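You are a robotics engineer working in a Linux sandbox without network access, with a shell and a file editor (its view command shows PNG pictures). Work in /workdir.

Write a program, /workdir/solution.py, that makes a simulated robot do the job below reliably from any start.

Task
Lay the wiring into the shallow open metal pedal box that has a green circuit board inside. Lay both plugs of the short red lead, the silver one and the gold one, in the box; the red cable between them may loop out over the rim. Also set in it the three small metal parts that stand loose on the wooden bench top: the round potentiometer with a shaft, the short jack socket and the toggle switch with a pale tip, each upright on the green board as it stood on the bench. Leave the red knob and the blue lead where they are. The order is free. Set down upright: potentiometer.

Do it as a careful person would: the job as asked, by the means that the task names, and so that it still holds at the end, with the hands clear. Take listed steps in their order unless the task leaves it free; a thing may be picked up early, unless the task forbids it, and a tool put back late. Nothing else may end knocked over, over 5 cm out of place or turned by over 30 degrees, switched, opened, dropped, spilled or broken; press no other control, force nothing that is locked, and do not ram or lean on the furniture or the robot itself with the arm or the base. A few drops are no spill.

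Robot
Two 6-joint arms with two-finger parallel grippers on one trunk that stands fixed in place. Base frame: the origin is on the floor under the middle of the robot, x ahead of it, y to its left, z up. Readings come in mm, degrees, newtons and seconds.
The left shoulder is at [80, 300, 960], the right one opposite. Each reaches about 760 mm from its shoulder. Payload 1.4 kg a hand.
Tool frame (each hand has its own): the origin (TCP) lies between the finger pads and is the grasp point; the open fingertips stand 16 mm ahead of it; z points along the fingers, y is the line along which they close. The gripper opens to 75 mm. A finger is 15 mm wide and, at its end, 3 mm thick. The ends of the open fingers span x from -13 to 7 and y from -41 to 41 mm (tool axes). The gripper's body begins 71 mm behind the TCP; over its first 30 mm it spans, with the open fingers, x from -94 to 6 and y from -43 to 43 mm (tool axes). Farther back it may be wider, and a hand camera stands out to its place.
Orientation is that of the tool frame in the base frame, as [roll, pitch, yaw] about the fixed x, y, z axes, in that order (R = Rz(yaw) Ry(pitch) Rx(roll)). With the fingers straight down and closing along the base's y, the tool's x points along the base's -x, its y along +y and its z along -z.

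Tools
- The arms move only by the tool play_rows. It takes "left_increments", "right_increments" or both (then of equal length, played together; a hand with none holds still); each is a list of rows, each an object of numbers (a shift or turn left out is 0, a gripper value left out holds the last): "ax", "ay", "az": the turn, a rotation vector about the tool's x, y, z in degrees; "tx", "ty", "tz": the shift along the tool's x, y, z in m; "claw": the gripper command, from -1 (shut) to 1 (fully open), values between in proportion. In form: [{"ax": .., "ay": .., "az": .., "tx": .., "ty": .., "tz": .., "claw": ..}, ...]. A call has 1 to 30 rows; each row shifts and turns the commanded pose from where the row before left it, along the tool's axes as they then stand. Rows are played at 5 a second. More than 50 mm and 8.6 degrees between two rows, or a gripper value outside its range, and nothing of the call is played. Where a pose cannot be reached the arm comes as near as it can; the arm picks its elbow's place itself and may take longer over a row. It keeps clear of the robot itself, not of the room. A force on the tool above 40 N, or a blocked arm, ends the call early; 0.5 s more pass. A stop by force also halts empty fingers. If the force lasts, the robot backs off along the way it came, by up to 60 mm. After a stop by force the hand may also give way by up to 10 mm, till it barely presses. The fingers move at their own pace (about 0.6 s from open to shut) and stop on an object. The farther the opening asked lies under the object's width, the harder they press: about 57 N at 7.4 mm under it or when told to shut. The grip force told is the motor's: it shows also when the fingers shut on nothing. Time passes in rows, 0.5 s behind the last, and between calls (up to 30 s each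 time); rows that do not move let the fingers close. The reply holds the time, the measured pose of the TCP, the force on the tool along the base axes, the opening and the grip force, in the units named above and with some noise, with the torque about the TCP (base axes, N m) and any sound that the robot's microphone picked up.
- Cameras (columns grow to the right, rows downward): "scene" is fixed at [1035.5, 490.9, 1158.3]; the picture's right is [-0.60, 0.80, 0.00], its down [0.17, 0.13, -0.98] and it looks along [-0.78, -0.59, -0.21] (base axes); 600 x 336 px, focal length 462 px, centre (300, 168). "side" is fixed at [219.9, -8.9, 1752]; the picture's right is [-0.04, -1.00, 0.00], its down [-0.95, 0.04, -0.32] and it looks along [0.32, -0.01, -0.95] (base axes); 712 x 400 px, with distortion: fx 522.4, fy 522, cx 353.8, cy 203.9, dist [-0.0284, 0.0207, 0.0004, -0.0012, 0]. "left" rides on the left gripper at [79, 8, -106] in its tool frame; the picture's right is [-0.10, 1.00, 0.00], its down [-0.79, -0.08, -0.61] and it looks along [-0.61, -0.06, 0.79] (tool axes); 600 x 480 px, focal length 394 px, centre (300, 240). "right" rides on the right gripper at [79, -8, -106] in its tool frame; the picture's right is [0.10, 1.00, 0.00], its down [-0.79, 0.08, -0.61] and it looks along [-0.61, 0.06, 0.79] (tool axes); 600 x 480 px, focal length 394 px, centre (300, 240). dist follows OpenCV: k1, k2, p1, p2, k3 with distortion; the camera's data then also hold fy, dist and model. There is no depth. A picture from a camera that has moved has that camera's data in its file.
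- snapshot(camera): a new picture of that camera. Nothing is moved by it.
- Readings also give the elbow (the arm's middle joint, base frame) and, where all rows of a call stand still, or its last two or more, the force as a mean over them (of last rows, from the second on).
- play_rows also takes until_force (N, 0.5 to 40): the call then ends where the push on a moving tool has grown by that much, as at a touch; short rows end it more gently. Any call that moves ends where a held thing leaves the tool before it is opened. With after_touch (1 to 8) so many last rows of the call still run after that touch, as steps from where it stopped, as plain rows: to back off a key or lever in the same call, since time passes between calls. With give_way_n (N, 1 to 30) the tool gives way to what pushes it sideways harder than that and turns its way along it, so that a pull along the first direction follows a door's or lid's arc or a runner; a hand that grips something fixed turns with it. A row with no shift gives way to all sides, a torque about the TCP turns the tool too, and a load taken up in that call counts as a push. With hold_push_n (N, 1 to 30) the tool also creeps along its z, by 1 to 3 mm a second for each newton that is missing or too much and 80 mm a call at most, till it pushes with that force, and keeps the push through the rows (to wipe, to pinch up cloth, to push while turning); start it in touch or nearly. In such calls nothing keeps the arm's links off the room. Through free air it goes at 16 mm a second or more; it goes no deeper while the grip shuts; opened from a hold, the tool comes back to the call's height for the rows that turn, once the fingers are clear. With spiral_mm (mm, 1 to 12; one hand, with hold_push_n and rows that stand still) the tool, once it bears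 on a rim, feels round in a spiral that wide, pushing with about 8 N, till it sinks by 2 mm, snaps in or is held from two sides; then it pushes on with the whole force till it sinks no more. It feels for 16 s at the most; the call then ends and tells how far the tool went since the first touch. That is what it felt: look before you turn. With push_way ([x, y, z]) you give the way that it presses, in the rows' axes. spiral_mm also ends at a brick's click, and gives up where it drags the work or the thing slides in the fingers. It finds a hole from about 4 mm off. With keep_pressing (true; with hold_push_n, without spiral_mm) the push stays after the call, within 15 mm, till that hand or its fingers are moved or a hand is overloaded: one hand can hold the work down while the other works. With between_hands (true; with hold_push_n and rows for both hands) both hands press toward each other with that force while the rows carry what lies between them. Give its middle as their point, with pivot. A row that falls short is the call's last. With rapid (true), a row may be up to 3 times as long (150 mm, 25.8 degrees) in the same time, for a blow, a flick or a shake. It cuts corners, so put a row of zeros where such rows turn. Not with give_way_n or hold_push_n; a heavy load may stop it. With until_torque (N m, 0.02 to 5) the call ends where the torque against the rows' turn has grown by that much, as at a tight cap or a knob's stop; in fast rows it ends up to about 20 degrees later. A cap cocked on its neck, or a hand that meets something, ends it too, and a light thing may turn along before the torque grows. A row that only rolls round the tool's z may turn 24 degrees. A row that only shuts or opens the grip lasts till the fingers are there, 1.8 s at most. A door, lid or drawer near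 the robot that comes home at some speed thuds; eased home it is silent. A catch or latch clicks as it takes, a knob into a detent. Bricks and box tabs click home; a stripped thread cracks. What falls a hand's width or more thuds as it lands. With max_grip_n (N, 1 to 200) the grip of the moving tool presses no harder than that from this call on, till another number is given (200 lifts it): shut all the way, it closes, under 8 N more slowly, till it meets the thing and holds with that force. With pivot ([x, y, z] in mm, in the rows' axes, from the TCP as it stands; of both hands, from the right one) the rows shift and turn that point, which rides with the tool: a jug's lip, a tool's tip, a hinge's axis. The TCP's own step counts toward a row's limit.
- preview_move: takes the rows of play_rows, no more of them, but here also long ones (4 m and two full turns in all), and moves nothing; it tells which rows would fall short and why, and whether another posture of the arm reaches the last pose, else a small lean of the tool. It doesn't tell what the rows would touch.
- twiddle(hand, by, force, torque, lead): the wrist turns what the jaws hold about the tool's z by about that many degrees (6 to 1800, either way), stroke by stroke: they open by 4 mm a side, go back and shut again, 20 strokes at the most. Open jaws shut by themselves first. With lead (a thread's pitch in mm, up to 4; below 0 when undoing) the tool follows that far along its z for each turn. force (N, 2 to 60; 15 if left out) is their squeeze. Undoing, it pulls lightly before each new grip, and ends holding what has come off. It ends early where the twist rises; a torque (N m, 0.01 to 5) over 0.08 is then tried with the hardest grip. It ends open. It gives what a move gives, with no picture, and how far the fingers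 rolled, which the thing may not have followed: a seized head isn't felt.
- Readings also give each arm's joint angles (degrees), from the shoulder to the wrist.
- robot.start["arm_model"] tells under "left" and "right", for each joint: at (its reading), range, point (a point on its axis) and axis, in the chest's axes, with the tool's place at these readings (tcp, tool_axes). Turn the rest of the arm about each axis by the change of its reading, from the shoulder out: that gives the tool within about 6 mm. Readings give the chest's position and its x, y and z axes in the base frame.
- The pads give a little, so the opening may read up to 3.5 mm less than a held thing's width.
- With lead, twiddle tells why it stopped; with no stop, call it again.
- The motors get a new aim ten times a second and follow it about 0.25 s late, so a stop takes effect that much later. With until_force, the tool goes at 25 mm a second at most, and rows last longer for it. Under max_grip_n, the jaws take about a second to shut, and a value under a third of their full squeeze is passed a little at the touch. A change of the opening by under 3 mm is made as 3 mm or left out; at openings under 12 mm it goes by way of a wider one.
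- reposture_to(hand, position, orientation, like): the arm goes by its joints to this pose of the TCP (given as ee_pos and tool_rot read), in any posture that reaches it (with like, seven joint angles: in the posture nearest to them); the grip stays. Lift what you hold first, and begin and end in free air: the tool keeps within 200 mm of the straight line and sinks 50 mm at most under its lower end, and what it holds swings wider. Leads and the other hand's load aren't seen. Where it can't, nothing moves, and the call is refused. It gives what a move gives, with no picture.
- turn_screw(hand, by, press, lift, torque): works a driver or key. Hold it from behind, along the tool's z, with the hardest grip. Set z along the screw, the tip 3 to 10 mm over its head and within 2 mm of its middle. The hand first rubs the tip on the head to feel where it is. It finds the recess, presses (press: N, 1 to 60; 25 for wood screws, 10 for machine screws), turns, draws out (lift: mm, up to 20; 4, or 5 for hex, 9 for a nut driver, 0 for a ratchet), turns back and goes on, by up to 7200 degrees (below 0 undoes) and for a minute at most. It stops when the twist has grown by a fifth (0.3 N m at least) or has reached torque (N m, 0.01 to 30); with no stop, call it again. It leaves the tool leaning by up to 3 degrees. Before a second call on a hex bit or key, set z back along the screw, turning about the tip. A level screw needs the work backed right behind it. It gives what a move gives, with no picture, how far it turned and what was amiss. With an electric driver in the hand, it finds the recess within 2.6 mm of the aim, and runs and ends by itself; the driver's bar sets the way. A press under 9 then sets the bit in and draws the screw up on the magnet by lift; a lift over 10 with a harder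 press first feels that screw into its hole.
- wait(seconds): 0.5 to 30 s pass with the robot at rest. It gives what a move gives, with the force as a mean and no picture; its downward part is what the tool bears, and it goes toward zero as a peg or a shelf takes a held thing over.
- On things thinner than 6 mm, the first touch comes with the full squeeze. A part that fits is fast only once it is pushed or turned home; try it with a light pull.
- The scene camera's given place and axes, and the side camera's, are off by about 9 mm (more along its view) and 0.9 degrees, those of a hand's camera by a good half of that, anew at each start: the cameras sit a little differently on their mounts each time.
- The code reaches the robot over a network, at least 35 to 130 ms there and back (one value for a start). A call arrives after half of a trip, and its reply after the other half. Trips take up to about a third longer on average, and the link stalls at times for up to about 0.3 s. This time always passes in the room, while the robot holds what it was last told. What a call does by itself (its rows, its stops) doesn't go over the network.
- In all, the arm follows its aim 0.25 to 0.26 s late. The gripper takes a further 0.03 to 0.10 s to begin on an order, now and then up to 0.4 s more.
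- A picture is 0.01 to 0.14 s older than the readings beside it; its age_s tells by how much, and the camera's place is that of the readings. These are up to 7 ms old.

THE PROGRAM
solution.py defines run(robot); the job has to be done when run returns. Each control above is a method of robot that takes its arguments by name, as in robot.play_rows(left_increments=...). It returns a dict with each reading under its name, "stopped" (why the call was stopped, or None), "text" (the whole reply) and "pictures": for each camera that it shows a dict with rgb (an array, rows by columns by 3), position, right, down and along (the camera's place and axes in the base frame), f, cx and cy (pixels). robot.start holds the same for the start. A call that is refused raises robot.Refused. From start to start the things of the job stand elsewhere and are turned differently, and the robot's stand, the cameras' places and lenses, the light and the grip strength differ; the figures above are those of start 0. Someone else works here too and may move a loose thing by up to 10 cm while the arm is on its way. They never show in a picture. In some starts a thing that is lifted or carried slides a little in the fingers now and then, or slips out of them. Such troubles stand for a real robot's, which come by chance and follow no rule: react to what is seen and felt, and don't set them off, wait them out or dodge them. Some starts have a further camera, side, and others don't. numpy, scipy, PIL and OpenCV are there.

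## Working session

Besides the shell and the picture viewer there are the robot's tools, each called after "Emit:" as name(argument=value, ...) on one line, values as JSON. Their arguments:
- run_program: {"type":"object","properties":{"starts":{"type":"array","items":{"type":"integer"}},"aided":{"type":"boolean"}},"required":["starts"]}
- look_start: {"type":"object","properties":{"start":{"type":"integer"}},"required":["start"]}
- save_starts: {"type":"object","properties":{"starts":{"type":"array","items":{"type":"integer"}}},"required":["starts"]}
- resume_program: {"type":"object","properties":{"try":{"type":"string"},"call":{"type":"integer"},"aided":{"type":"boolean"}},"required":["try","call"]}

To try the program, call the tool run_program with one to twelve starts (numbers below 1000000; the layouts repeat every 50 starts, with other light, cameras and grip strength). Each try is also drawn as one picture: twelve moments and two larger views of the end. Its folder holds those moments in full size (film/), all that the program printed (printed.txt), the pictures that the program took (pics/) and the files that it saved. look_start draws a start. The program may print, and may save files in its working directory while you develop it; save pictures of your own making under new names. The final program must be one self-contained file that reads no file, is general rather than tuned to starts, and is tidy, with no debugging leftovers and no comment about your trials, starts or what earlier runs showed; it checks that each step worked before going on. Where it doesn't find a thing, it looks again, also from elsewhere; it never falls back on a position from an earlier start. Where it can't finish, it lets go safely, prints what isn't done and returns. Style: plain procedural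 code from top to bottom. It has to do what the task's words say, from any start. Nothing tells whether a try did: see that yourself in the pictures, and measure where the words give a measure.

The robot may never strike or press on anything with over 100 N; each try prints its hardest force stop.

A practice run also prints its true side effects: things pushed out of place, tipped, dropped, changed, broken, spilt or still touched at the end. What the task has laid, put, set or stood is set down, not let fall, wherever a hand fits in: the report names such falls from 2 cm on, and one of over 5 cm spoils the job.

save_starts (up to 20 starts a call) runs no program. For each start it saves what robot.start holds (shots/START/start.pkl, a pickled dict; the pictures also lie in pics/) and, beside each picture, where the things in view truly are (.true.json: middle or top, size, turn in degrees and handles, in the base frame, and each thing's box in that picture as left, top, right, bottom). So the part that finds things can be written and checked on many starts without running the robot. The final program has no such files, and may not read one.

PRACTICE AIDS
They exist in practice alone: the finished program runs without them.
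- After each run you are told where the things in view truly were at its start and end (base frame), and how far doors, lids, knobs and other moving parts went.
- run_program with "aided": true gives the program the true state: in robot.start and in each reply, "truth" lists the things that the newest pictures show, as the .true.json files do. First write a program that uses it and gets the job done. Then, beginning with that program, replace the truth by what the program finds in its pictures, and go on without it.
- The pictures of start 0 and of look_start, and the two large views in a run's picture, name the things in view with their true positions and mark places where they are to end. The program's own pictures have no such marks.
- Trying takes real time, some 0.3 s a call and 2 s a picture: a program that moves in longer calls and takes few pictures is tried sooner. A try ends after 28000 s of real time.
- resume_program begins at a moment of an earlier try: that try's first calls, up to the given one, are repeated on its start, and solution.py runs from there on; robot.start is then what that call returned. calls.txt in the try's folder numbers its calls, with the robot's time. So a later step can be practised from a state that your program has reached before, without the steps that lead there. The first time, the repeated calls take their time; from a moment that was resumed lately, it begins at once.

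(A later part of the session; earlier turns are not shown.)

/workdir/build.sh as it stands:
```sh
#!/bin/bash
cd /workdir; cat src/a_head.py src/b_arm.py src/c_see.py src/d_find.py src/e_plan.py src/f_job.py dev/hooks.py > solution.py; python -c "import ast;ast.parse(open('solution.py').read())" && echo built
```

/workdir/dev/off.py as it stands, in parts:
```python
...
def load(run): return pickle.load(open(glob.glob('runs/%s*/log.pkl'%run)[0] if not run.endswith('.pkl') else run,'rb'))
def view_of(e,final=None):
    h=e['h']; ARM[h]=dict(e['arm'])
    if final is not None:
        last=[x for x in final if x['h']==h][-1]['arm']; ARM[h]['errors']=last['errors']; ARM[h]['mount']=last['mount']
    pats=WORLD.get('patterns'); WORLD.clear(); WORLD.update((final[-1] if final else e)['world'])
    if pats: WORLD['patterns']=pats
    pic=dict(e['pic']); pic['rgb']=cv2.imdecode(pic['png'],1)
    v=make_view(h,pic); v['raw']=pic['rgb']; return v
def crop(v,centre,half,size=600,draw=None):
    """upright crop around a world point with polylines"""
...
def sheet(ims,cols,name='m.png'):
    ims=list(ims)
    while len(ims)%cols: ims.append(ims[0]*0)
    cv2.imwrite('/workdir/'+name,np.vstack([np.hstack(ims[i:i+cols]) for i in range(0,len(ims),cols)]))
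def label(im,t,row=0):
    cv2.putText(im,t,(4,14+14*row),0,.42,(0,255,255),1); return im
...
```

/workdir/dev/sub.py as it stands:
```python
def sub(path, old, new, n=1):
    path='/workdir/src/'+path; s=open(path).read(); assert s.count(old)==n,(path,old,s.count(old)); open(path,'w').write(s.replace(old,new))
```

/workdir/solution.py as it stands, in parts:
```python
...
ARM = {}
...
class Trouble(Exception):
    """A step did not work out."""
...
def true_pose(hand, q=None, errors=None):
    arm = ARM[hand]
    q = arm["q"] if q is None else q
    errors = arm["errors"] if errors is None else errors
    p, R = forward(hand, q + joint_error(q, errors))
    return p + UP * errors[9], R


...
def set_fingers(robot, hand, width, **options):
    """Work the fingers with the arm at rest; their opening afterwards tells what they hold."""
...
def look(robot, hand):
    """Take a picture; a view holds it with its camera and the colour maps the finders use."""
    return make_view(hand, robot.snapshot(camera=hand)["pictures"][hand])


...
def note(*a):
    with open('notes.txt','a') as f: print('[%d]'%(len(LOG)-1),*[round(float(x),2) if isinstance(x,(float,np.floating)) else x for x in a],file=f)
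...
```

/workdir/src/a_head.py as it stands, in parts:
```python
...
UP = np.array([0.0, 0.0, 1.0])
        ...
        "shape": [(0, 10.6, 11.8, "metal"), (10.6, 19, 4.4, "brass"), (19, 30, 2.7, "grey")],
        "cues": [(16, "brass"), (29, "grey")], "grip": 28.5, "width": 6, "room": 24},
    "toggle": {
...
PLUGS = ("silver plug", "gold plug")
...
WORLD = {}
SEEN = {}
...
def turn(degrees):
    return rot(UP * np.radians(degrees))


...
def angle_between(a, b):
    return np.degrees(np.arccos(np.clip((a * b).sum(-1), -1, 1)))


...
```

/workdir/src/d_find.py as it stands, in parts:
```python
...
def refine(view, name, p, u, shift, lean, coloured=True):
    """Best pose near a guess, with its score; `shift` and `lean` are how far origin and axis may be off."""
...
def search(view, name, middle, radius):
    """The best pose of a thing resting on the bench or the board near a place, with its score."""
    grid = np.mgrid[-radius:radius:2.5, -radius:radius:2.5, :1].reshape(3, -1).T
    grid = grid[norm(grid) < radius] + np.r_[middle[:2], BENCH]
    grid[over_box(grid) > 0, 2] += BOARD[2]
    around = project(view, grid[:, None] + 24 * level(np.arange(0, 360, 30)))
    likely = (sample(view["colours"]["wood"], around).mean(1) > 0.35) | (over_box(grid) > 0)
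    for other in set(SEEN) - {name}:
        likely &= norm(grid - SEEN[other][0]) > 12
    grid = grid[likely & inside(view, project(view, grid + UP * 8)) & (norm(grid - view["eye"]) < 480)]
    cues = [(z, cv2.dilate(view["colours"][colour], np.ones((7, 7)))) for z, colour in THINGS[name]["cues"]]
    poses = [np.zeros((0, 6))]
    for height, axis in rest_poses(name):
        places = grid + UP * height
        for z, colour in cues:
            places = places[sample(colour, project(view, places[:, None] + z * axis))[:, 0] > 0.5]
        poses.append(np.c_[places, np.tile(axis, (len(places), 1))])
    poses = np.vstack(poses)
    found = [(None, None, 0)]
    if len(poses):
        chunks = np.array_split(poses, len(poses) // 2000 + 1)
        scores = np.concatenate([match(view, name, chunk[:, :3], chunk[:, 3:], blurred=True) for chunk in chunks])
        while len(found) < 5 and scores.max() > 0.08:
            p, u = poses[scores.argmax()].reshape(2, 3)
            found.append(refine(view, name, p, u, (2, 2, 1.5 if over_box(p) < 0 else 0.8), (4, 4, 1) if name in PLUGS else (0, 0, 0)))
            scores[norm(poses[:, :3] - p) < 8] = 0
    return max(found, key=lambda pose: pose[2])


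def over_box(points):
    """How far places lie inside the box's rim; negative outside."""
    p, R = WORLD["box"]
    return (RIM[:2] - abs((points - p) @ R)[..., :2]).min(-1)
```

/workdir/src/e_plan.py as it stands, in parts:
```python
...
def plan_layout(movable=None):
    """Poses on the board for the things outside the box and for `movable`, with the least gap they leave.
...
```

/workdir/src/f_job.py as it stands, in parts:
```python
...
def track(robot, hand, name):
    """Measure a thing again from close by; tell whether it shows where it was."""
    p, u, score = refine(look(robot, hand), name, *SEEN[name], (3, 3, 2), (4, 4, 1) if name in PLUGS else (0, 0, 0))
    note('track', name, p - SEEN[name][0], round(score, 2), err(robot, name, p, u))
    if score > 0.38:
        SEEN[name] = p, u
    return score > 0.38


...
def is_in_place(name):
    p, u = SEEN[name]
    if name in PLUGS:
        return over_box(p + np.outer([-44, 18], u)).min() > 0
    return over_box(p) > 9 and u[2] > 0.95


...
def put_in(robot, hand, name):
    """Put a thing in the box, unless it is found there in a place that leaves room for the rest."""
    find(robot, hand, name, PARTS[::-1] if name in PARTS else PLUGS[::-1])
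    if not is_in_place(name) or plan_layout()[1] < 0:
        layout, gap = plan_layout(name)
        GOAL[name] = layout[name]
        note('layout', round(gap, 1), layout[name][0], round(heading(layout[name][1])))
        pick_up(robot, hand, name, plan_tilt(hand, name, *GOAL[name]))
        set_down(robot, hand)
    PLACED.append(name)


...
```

```bash
cd /workdir && cat > dev/t19.py <<'E'
# priors for tracking plugs
exec(open('/workdir/dev/off.py').read())
from multiprocessing import Pool
NAMES={'silver plug':'red lead silver plug','gold plug':'red lead gold plug'}
PRI=[((3,3,2),(4,4,1)),((3,3,2),(4,4,3)),((2,2,2),(4,4,3)),((2,2,2.5),(4,4,5)),((1.5,2.5,2.5),(4,4,3))]
def job(run):
    L=load(run); out=[]; prev=None
    for i,e in enumerate(L):
        if 'track' not in e['tag'] or e['h']!='right': continue
        name='gold plug' if 'silver plug' in e['placed'] else 'silver plug'
        t={t['name']:t for t in e['truth']}.get(NAMES[name]); b=e['box']
        if t is None: continue
        v=view_of(e); bp,R=WORLD['box']; c=bp+R@turn(-b['yaw'])@(np.array(t['centre'])-b['centre']+[0,0,20])
        row=[]
        p0,u0=e['seen'][name]
        for sh,le in PRI:
            p,u,s=refine(v,name,p0,u0,sh,le); row.append(np.r_[p-12*u-c,s,90-angle_between(u,UP)-(90-t['tilt'])])
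        row.append(np.r_[p0-12*u0-c,0,0])
        out.append((name,row))
    return out
runs=sorted(glob.glob('runs/01[67]*/log.pkl'))
with Pool(6) as P: res=sum(P.map(job,runs),[])
np.set_printoptions(precision=2)
for name in NAMES:
    A=np.array([r for n,r in res if n==name]); print(name,len(A))
    for k in range(A.shape[1]): print('  ',PRI[k] if k<len(PRI) else 'start','mean',A[:,k].mean(0),'sd',A[:,k].std(0),'min score',np.sort(A[:,k,3])[:3])
E
nproc; time python dev/t19.py
```

```text
2
silver plug 27
   ((3, 3, 2), (4, 4, 1)) mean [-2.49 -0.8   0.69  0.46 -0.67] sd [3.09 1.97 0.87 0.05 0.44] min score [0.41 0.42 0.42]
   ((3, 3, 2), (4, 4, 3)) mean [-2.43 -0.79  0.7   0.45 -0.79] sd [2.86 1.97 0.81 0.04 0.43] min score [0.39 0.4  0.4 ]
   ((2, 2, 2), (4, 4, 3)) mean [-2.46 -0.8   0.71  0.45 -0.76] sd [2.73 1.96 0.83 0.04 0.43] min score [0.4 0.4 0.4]
   ((2, 2, 2.5), (4, 4, 5)) mean [-2.52 -0.8   0.76  0.45 -0.87] sd [2.8  1.97 0.86 0.04 0.47] min score [0.4  0.4  0.41]
   ((1.5, 2.5, 2.5), (4, 4, 3)) mean [-2.45 -0.79  0.72  0.45 -0.77] sd [2.84 1.97 0.85 0.04 0.47] min score [0.4  0.4  0.41]
   start mean [-2.14 -0.67 -0.41  0.    0.  ] sd [2.73 2.02 1.87 0.   0.  ] min score [0. 0. 0.]
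gold plug 28
   ((3, 3, 2), (4, 4, 1)) mean [ 0.97  0.99 -0.31  0.5  -1.13] sd [2.22 2.29 1.02 0.13 2.54] min score [0.21 0.23 0.32]
   ((3, 3, 2), (4, 4, 3)) mean [ 0.86  0.9  -0.39  0.51 -1.05] sd [2.02 2.09 1.04 0.11 2.51] min score [0.3  0.33 0.36]
   ((2, 2, 2), (4, 4, 3)) mean [ 0.7   0.79 -0.28  0.51 -1.12] sd [2.22 2.09 1.15 0.11 2.51] min score [0.29 0.33 0.36]
   ((2, 2, 2.5), (4, 4, 5)) mean [ 0.64  0.79 -0.2   0.51 -0.62] sd [1.94 2.07 0.98 0.11 0.83] min score [0.33 0.36 0.36]
   ((1.5, 2.5, 2.5), (4, 4, 3)) mean [ 0.71  0.86 -0.26  0.51 -0.99] sd [2.18 2.28 1.17 0.12 1.98] min score [0.23 0.33 0.36]
   start mean [ 0.63  0.04 -1.03  0.    0.  ] sd [2.65 2.55 1.75 0.   0.  ] min score [0. 0. 0.]
real	0m11.474s
user	0m21.085s
sys	0m0.642s
```

```bash
cd /workdir && python - <<'E'
exec(open('/workdir/dev/sub.py').read())
sub('a_head.py','"grip": 28.5,','"grip": 30,')
sub('d_find.py','(2, 2, 1.5 if over_box(p) < 0 else 0.8), (4, 4, 1) if name in PLUGS else (0, 0, 0))','(2, 2, 1.5 if over_box(p) < 0 else 0.8), (4, 4, 4) if name in PLUGS else (0, 0, 0))')
sub('f_job.py','(3, 3, 2), (4, 4, 1) if name in PLUGS','(2.5, 2.5, 2), (4, 4, 5) if name in PLUGS')
sub('f_job.py','''    if score > 0.38:
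        SEEN[name] = p, u
    return score > 0.38''','''    if score > 0.3:
        SEEN[name] = p, u
    return score > 0.3''')
sub('f_job.py','''    if not is_in_place(name) or plan_layout()[1] < 0:
        layout, gap = plan_layout(name)
''','''    layout, gap = plan_layout(name)
    if not is_in_place(name) or plan_layout()[1] < min(gap - 4, 0):
''')
E
./build.sh
```

```text
built
```

Emit:
run_program(starts=[18,20,21,22,23,24], aided=true)

```text
start 18: the program ran to its end; ended at 223 s after 149 calls; force stops 0; side effects: none; picture: runs/018_start18/film.png
truly, at the start (base frame, mm): red lead silver plug middle [463.0, -135.0, 867.0], turned -90.0 degrees; open pedal chassis middle [546.0, 27.0, 880.0], turned -72.0 degrees; red lead gold plug middle [463.0, -195.0, 867.0], turned 90.0 degrees; potentiometer middle [563.0, 235.0, 875.0], turned 35.0 degrees; spare jack middle [530.0, 135.0, 868.0], turned 70.0 degrees; spare toggle middle [520.0, 267.0, 880.0], turned -169.0 degrees; spare knob middle [470.0, 280.0, 867.0], turned 90.0 degrees; blue lead silver plug middle [463.0, -275.0, 867.0], turned -90.0 degrees; blue lead gold plug middle [463.0, -335.0, 867.0], turned 90.0 degrees; blue lead middle [575.0, -299.0, 864.0]; rechargeable battery middle [500.0, -455.0, 889.0], turned -90.0 degrees; rechargeable battery middle [500.0, -485.0, 889.0], turned -90.0 degrees; battery holder middle [500.0, -500.0, 871.0], turned -90.0 degrees; red lead middle [575.0, -159.0, 864.0]; rechargeable battery middle [500.0, -515.0, 889.0], turned -90.0 degrees; rechargeable battery middle [500.0, -545.0, 889.0], turned -90.0 degrees
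truly, at the end (base frame, mm): red lead silver plug middle [546.0, 11.0, 896.0], turned 174.0 degrees; open pedal chassis middle [547.0, 24.0, 880.0], turned -72.0 degrees; red lead gold plug middle [556.0, -17.0, 896.0], turned -105.0 degrees; potentiometer middle [563.0, 47.0, 903.0], turned 15.0 degrees; spare jack middle [527.0, 27.0, 896.0], turned 43.0 degrees; spare toggle middle [532.0, 60.0, 908.0], turned 172.0 degrees; blue lead gold plug middle [463.0, -335.0, 867.0], turned 90.0 degrees; blue lead silver plug middle [463.0, -275.0, 867.0], turned -90.0 degrees; spare knob middle [470.0, 280.0, 867.0], turned 90.0 degrees; rechargeable battery middle [500.0, -455.0, 889.0], turned -90.0 degrees; rechargeable battery middle [500.0, -485.0, 889.0], turned -90.0 degrees; rechargeable battery middle [500.0, -515.0, 889.0], turned -90.0 degrees; battery holder middle [500.0, -500.0, 871.0], turned -90.0 degrees; rechargeable battery middle [500.0, -545.0, 889.0], turned -90.0 degrees; blue lead middle [575.0, -299.0, 864.0]; guitar pickup middle [490.0, -670.0, 869.0], turned -100.0 degrees
truly, parts that move: tuner power switch turns from -12 (shut) to 12 (open) degrees: -12 at the start, -12 to -12 on the way, -12 at the end; battery tester contact arm turns from 0 (shut) to 110 (open) degrees: -0 at the start, -0 to -0 on the way, -0 at the end
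The jack is in the box.
The potentiometer is in the box.
The toggle is in the box.
The silver plug is in the box.
The gold plug is in the box.

start 20: the program ran to its end; ended at 259 s after 176 calls; force stops 0; side effects: none; picture: runs/018_start20/film.png
truly, at the start (base frame, mm): red lead silver plug middle [513.0, -135.0, 867.0], turned -90.0 degrees; open pedal chassis middle [577.0, -4.0, 880.0], turned 55.0 degrees; red lead gold plug middle [513.0, -195.0, 867.0], turned 90.0 degrees; potentiometer middle [551.0, 128.0, 875.0], turned -162.0 degrees; spare jack middle [675.0, 302.0, 868.0], turned -149.0 degrees; spare toggle middle [659.0, 148.0, 880.0], turned -39.0 degrees; spare knob middle [520.0, 280.0, 867.0], turned 90.0 degrees; blue lead silver plug middle [513.0, -275.0, 867.0], turned -90.0 degrees; blue lead gold plug middle [513.0, -335.0, 867.0], turned 90.0 degrees; rechargeable battery middle [550.0, -455.0, 889.0], turned -90.0 degrees; blue lead middle [625.0, -299.0, 864.0]; rechargeable battery middle [550.0, -485.0, 889.0], turned -90.0 degrees; battery holder middle [550.0, -500.0, 871.0], turned -90.0 degrees; rechargeable battery middle [550.0, -515.0, 889.0], turned -90.0 degrees; red lead middle [625.0, -159.0, 864.0]; rechargeable battery middle [550.0, -545.0, 889.0], turned -90.0 degrees
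truly, at the end (base frame, mm): red lead silver plug middle [590.0, -20.0, 896.0], turned -46.0 degrees; open pedal chassis middle [577.0, -4.0, 880.0], turned 55.0 degrees; red lead gold plug middle [606.0, -27.0, 896.0], turned 121.0 degrees; potentiometer middle [542.0, -20.0, 903.0], turned 178.0 degrees; spare jack middle [553.0, 11.0, 896.0], turned 167.0 degrees; spare toggle middle [569.0, 31.0, 908.0], turned -52.0 degrees; blue lead gold plug middle [513.0, -335.0, 867.0], turned 90.0 degrees; spare knob middle [520.0, 280.0, 867.0], turned 90.0 degrees; blue lead silver plug middle [513.0, -275.0, 867.0], turned -90.0 degrees; rechargeable battery middle [550.0, -455.0, 889.0], turned -90.0 degrees; rechargeable battery middle [550.0, -485.0, 889.0], turned -90.0 degrees; rechargeable battery middle [550.0, -515.0, 889.0], turned -90.0 degrees; battery holder middle [550.0, -500.0, 871.0], turned -90.0 degrees; rechargeable battery middle [550.0, -545.0, 889.0], turned -90.0 degrees; blue lead middle [625.0, -299.0, 864.0]; guitar pickup middle [540.0, -670.0, 869.0], turned -100.0 degrees
truly, parts that move: tuner power switch turns from -12 (shut) to 12 (open) degrees: -12 at the start, -12 to -12 on the way, -12 at the end; guitar sixth string slides from 0 (shut) to 3 (open) mm: -0 at the start, -0 to -0 on the way, -0 at the end; guitar fifth string slides from 0 (shut) to 3 (open) mm: -0 at the start, -0 to -0 on the way, -0 at the end; guitar volume knob turns from 0 (shut) to 300 (open) degrees: 300 at the start, 300 to 300 on the way, 300 at the end
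Trouble: the fingers got no proper hold of the jack
The jack is in the box.
The potentiometer is in the box.
The toggle is in the box.
The silver plug is in the box.
The gold plug is in the box.

start 21: the program ran to its end; ended at 254 s after 168 calls; force stops 0; side effects: none; picture: runs/018_start21/film.png
truly, at the start (base frame, mm): red lead silver plug middle [463.0, -185.0, 867.0], turned -90.0 degrees; open pedal chassis middle [583.0, -31.0, 880.0], turned 70.0 degrees; red lead gold plug middle [463.0, -245.0, 867.0], turned 90.0 degrees; potentiometer middle [433.0, -16.0, 875.0], turned -173.0 degrees; spare jack middle [620.0, 188.0, 868.0], turned -60.0 degrees; spare toggle middle [467.0, 174.0, 880.0], turned 117.0 degrees; blue lead silver plug middle [463.0, -325.0, 867.0], turned -90.0 degrees; spare knob middle [470.0, 230.0, 867.0], turned 90.0 degrees; blue lead gold plug middle [463.0, -385.0, 867.0], turned 90.0 degrees; blue lead middle [575.0, -349.0, 864.0]; red lead middle [575.0, -209.0, 864.0]; rechargeable battery middle [500.0, -505.0, 889.0], turned -90.0 degrees; rechargeable battery middle [500.0, -535.0, 889.0], turned -90.0 degrees; battery holder middle [500.0, -550.0, 871.0], turned -90.0 degrees; rechargeable battery middle [500.0, -565.0, 889.0], turned -90.0 degrees; guitar lead silver plug middle [681.0, -157.0, 867.0], turned 151.0 degrees
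truly, at the end (base frame, mm): red lead silver plug middle [572.0, -42.0, 896.0], turned 94.0 degrees; open pedal chassis middle [583.0, -31.0, 880.0], turned 70.0 degrees; red lead gold plug middle [561.0, -70.0, 896.0], turned 75.0 degrees; potentiometer middle [589.0, -11.0, 903.0], turned -163.0 degrees; spare jack middle [561.0, -16.0, 896.0], turned -81.0 degrees; spare toggle middle [570.0, 12.0, 908.0], turned 104.0 degrees; blue lead gold plug middle [463.0, -385.0, 867.0], turned 90.0 degrees; blue lead silver plug middle [463.0, -325.0, 867.0], turned -90.0 degrees; spare knob middle [470.0, 230.0, 867.0], turned 90.0 degrees; rechargeable battery middle [500.0, -505.0, 889.0], turned -90.0 degrees; rechargeable battery middle [500.0, -535.0, 889.0], turned -90.0 degrees; battery holder middle [500.0, -550.0, 871.0], turned -90.0 degrees; rechargeable battery middle [500.0, -565.0, 889.0], turned -90.0 degrees; blue lead middle [575.0, -349.0, 864.0]; rechargeable battery middle [500.0, -595.0, 889.0], turned -90.0 degrees; guitar pickup middle [490.0, -720.0, 869.0], turned -100.0 degrees
truly, parts that move: tuner power switch turns from -12 (shut) to 12 (open) degrees: -12 at the start, -12 to -12 on the way, -12 at the end; guitar volume knob turns from 0 (shut) to 300 (open) degrees: 300 at the start, 300 to 300 on the way, 300 at the end; guitar tone knob turns from 0 (shut) to 300 (open) degrees: 300 at the start, 300 to 300 on the way, 300 at the end
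The jack is in the box.
The potentiometer is in the box.
The toggle is in the box.
The silver plug is in the box.
The gold plug is in the box.

start 22: the program ran to its end; ended at 213 s after 146 calls; force stops 0; side effects: none; picture: runs/018_start22/film.png
truly, at the start (base frame, mm): red lead silver plug middle [413.0, -135.0, 867.0], turned -90.0 degrees; open pedal chassis middle [423.0, -33.0, 880.0], turned 94.0 degrees; red lead gold plug middle [413.0, -195.0, 867.0], turned 90.0 degrees; potentiometer middle [395.0, 65.0, 875.0], turned 45.0 degrees; spare jack middle [371.0, 236.0, 868.0], turned -149.0 degrees; spare toggle middle [549.0, 182.0, 880.0], turned -88.0 degrees; spare knob middle [420.0, 280.0, 867.0], turned 90.0 degrees; blue lead silver plug middle [413.0, -275.0, 867.0], turned -90.0 degrees; blue lead gold plug middle [413.0, -335.0, 867.0], turned 90.0 degrees; rechargeable battery middle [450.0, -455.0, 889.0], turned -90.0 degrees; blue lead middle [525.0, -299.0, 864.0]; battery holder middle [450.0, -500.0, 871.0], turned -90.0 degrees; red lead middle [525.0, -159.0, 864.0]; battery tester middle [630.0, -450.0, 901.0], turned -90.0 degrees; guitar lead silver plug middle [631.0, -107.0, 867.0], turned 151.0 degrees; electric guitar middle [788.0, 524.0, 888.0], turned -90.0 degrees
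truly, at the end (base frame, mm): red lead silver plug middle [418.0, -46.0, 896.0], turned 107.0 degrees; open pedal chassis middle [423.0, -35.0, 880.0], turned 94.0 degrees; red lead gold plug middle [417.0, -81.0, 895.0], turned 93.0 degrees; potentiometer middle [423.0, -13.0, 903.0], turned 31.0 degrees; spare jack middle [397.0, -27.0, 896.0], turned -167.0 degrees; spare toggle middle [390.0, 4.0, 908.0], turned -115.0 degrees; blue lead gold plug middle [413.0, -335.0, 867.0], turned 90.0 degrees; spare knob middle [420.0, 280.0, 867.0], turned 90.0 degrees; rechargeable battery middle [450.0, -455.0, 889.0], turned -90.0 degrees; blue lead silver plug middle [413.0, -275.0, 867.0], turned -90.0 degrees; rechargeable battery middle [450.0, -485.0, 889.0], turned -90.0 degrees; rechargeable battery middle [450.0, -515.0, 889.0], turned -90.0 degrees; battery holder middle [450.0, -500.0, 871.0], turned -90.0 degrees; rechargeable battery middle [450.0, -545.0, 889.0], turned -90.0 degrees; blue lead middle [525.0, -299.0, 864.0]; guitar pickup middle [440.0, -670.0, 869.0], turned -100.0 degrees
truly, parts that move: top blue cabinet drawer slides from 0 (shut) to 315 (open) mm: 0 at the start, 0 to 0 on the way, 0 at the end; tuner power switch turns from -12 (shut) to 12 (open) degrees: -12 at the start, -12 to -12 on the way, -12 at the end; battery tester contact arm turns from 0 (shut) to 110 (open) degrees: -0 at the start, -0 to -0 on the way, -0 at the end; guitar volume knob turns from 0 (shut) to 300 (open) degrees: 300 at the start, 300 to 300 on the way, 300 at the end; guitar tone knob turns from 0 (shut) to 300 (open) degrees: 300 at the start, 300 to 300 on the way, 300 at the end
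The jack is in the box.
The potentiometer is in the box.
The toggle is in the box.
The silver plug is in the box.
The gold plug is in the box.

start 23: the program ran to its end; ended at 196 s after 136 calls; force stops 0; side effects: none; picture: runs/018_start23/film.png
truly, at the start (base frame, mm): red lead silver plug middle [463.0, -185.0, 867.0], turned -90.0 degrees; open pedal chassis middle [479.0, -10.0, 880.0], turned 6.0 degrees; red lead gold plug middle [463.0, -245.0, 867.0], turned 90.0 degrees; potentiometer middle [575.0, 194.0, 875.0], turned 177.0 degrees; spare jack middle [581.0, 67.0, 868.0], turned -7.0 degrees; spare toggle middle [462.0, 69.0, 880.0], turned 146.0 degrees; blue lead silver plug middle [463.0, -325.0, 867.0], turned -90.0 degrees; spare knob middle [470.0, 230.0, 867.0], turned 90.0 degrees; blue lead gold plug middle [463.0, -385.0, 867.0], turned 90.0 degrees; blue lead middle [575.0, -349.0, 864.0]; red lead middle [575.0, -209.0, 864.0]; rechargeable battery middle [500.0, -535.0, 889.0], turned -90.0 degrees; battery holder middle [500.0, -550.0, 871.0], turned -90.0 degrees; rechargeable battery middle [500.0, -565.0, 889.0], turned -90.0 degrees; rechargeable battery middle [500.0, -595.0, 889.0], turned -90.0 degrees; guitar lead silver plug middle [681.0, -157.0, 867.0], turned 151.0 degrees
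truly, at the end (base frame, mm): red lead silver plug middle [468.0, -19.0, 896.0], turned -86.0 degrees; open pedal chassis middle [479.0, -11.0, 880.0], turned 7.0 degrees; red lead gold plug middle [470.0, -46.0, 896.0], turned -107.0 degrees; potentiometer middle [499.0, 15.0, 903.0], turned 156.0 degrees; spare jack middle [470.0, 12.0, 896.0], turned -18.0 degrees; spare toggle middle [439.0, 9.0, 908.0], turned 138.0 degrees; blue lead gold plug middle [463.0, -385.0, 867.0], turned 90.0 degrees; blue lead silver plug middle [463.0, -325.0, 867.0], turned -90.0 degrees; spare knob middle [470.0, 230.0, 867.0], turned 90.0 degrees; rechargeable battery middle [500.0, -505.0, 889.0], turned -90.0 degrees; rechargeable battery middle [500.0, -535.0, 889.0], turned -90.0 degrees; battery holder middle [500.0, -550.0, 871.0], turned -90.0 degrees; rechargeable battery middle [500.0, -565.0, 889.0], turned -90.0 degrees; blue lead middle [575.0, -349.0, 864.0]; rechargeable battery middle [500.0, -595.0, 889.0], turned -90.0 degrees; battery tester middle [680.0, -500.0, 901.0], turned -90.0 degrees
truly, parts that move: tuner power switch turns from -12 (shut) to 12 (open) degrees: -12 at the start, -12 to -12 on the way, -12 at the end
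The jack is in the box.
The potentiometer is in the box.
The toggle is in the box.
The silver plug is in the box.
The gold plug is in the box.

start 24: the program ran to its end; ended at 227 s after 158 calls; force stops 0; side effects: none; picture: runs/018_start24/film.png
truly, at the start (base frame, mm): red lead silver plug middle [463.0, -185.0, 867.0], turned -90.0 degrees; open pedal chassis middle [496.0, -67.0, 880.0], turned -146.0 degrees; red lead gold plug middle [463.0, -245.0, 867.0], turned 90.0 degrees; potentiometer middle [462.0, 62.0, 875.0], turned -116.0 degrees; spare jack middle [453.0, 160.0, 868.0], turned -11.0 degrees; spare toggle middle [510.0, 39.0, 880.0], turned -177.0 degrees; blue lead silver plug middle [463.0, -325.0, 867.0], turned -90.0 degrees; spare knob middle [470.0, 230.0, 867.0], turned 90.0 degrees; blue lead gold plug middle [463.0, -385.0, 867.0], turned 90.0 degrees; blue lead middle [575.0, -349.0, 864.0]; red lead middle [575.0, -209.0, 864.0]; rechargeable battery middle [500.0, -595.0, 889.0], turned -90.0 degrees; guitar lead silver plug middle [681.0, -157.0, 867.0], turned 151.0 degrees; battery tester middle [680.0, -500.0, 901.0], turned -90.0 degrees; battery tester contact arm middle [704.0, -500.0, 947.0], turned to -0.0 degrees (shut 0.0, open 110.0); polishing cloth middle [735.0, 510.0, 863.0], its own corners [[680.0, 576.0, 863.0], [690.0, 437.0, 863.0], [790.0, 444.0, 863.0], [780.0, 583.0, 863.0]], 100% lying open
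truly, at the end (base frame, mm): red lead silver plug middle [484.0, -72.0, 895.0], turned -91.0 degrees; open pedal chassis middle [496.0, -67.0, 880.0], turned -146.0 degrees; red lead gold plug middle [468.0, -93.0, 896.0], turned -97.0 degrees; potentiometer middle [489.0, -43.0, 903.0], turned -124.0 degrees; spare jack middle [539.0, -65.0, 896.0], turned -19.0 degrees; spare toggle middle [519.0, -41.0, 908.0], turned -167.0 degrees; blue lead gold plug middle [463.0, -385.0, 867.0], turned 90.0 degrees; blue lead silver plug middle [463.0, -325.0, 867.0], turned -90.0 degrees; spare knob middle [470.0, 230.0, 867.0], turned 90.0 degrees; rechargeable battery middle [500.0, -505.0, 889.0], turned -90.0 degrees; rechargeable battery middle [500.0, -535.0, 889.0], turned -90.0 degrees; battery holder middle [500.0, -550.0, 871.0], turned -90.0 degrees; rechargeable battery middle [500.0, -565.0, 889.0], turned -90.0 degrees; blue lead middle [575.0, -349.0, 864.0]; rechargeable battery middle [500.0, -595.0, 889.0], turned -90.0 degrees; red lead middle [585.0, -96.0, 889.0]
truly, parts that move: battery tester contact arm turns from 0 (shut) to 110 (open) degrees: -0 at the start, -0 to -0 on the way, -0 at the end; top blue cabinet drawer slides from 0 (shut) to 315 (open) mm: 0 at the start, 0 to 0 on the way, 0 at the end; tuner power switch turns from -12 (shut) to 12 (open) degrees: -12 at the start, -12 to -12 on the way, -12 at the end; guitar volume knob turns from 0 (shut) to 300 (open) degrees: 300 at the start, 300 to 300 on the way, 300 at the end; guitar tone knob turns from 0 (shut) to 300 (open) degrees: 300 at the start, 300 to 300 on the way, 300 at the end
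The jack is in the box.
The potentiometer is in the box.
The toggle is in the box.
The silver plug is in the box.
The gold plug is in the box.
```

```bash
cd /workdir && cat > dev/ends.py <<'E'
# last inspection view of each run, with how far things lie inside the rim / board
exec(open('/workdir/dev/off.py').read())
ims=[]
for run in sorted(sum([glob.glob('runs/%s*/log.pkl'%a) for a in sys.argv[1:]],[])):
    L=load(run); k=[i for i,e in enumerate(L) if 'inspect_box' in e['tag']]; i=k[-1]
    while i-1 in k: i-=1
    e=L[i]; v=view_of(e); im=crop(v,WORLD['box'][0]+UP*32,165,330)
    ims.append(label(im,run[5:-8]))
sheet(ims,min(len(ims),4) if len(ims)!=6 else 3)
E
python dev/ends.py 017 018
```

```text
(no output)
```

View /workdir/m.png

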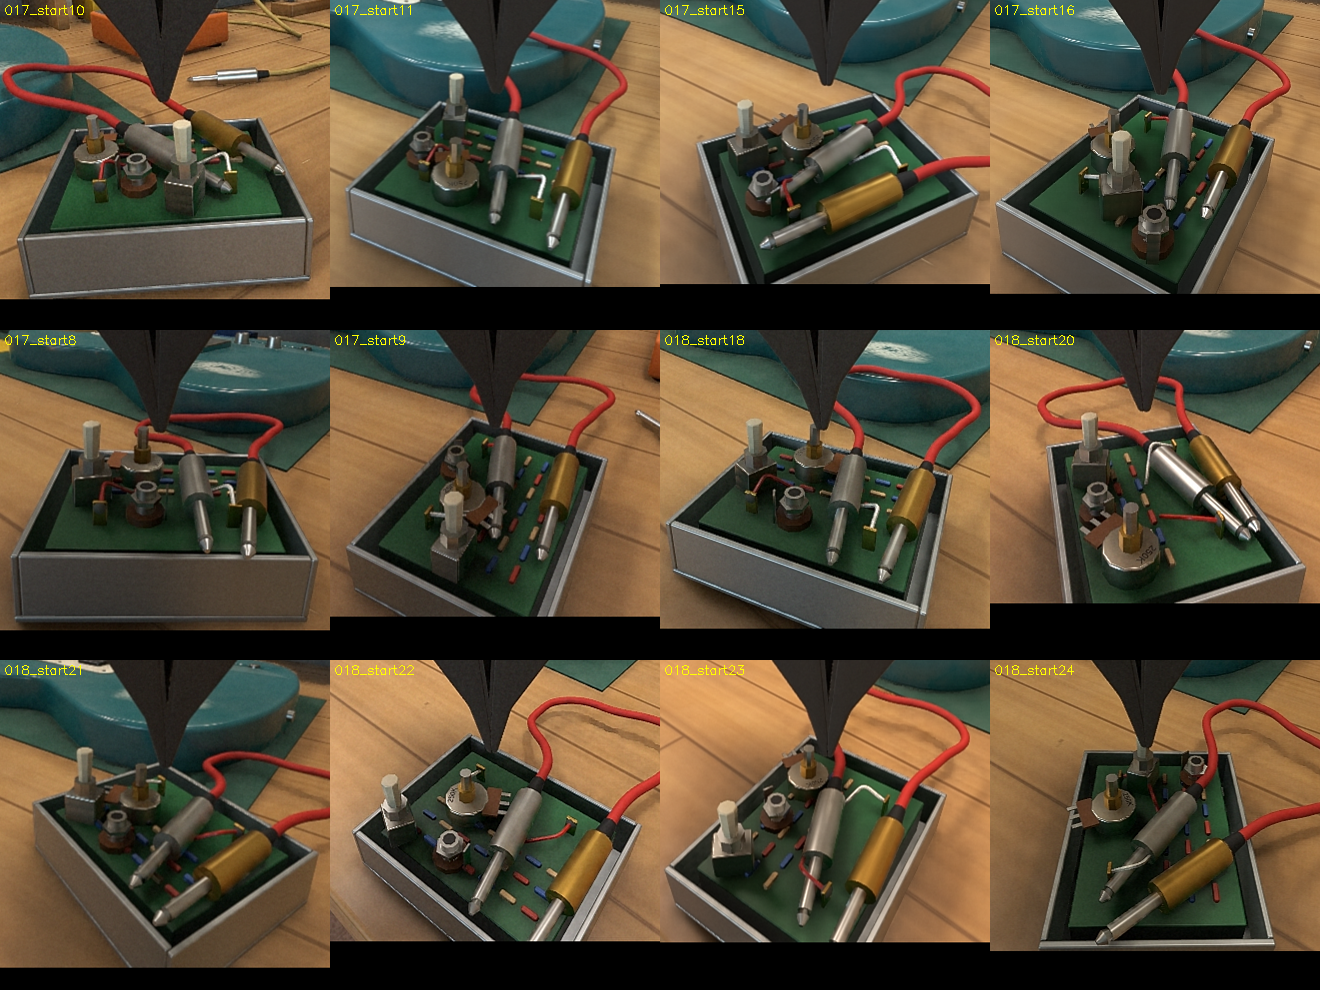

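```bash
cd /workdir && cat > dev/fault.py <<'E'

# ---- dev fault injection: drop each thing once while it is carried
DROPPED=set(); _play2=play
def play(robot,hand,poses,width=None,**o):
    load=ARM[hand]['load']
    who=[sys._getframe(i).f_code.co_name for i in (1,2,3)]
    if load and load[0] not in DROPPED and who[1:]==['travel','set_down']:
        DROPPED.add(load[0]); rng=np.random.default_rng(int(abs(ARM[hand]['read'][0]).sum()*100))
        k=int(rng.integers(1,len(poses)+1)); _play2(robot,hand,poses[:k])
        p,R=true_pose(hand); note('DROP',load[0],k,len(poses),p+R@load[1],over_box(p+R@load[1]))
        set_fingers(robot,hand,ARM[hand]['width']+10)
        _play2(robot,hand,[(ARM[hand]['command'][0]+UP*12,ARM[hand]['command'][1])]*2); set_fingers(robot,hand,0)
        look(robot,hand); note('   fell',[(t['centre'],t.get('tilt')) for t in robot.truth if t['name']==NAMES[load[0]]])
        raise Trouble('injected drop')
    return _play2(robot,hand,poses,width,**o)
E
./build.sh && cat dev/fault.py >> solution.py
```

```text
built
```

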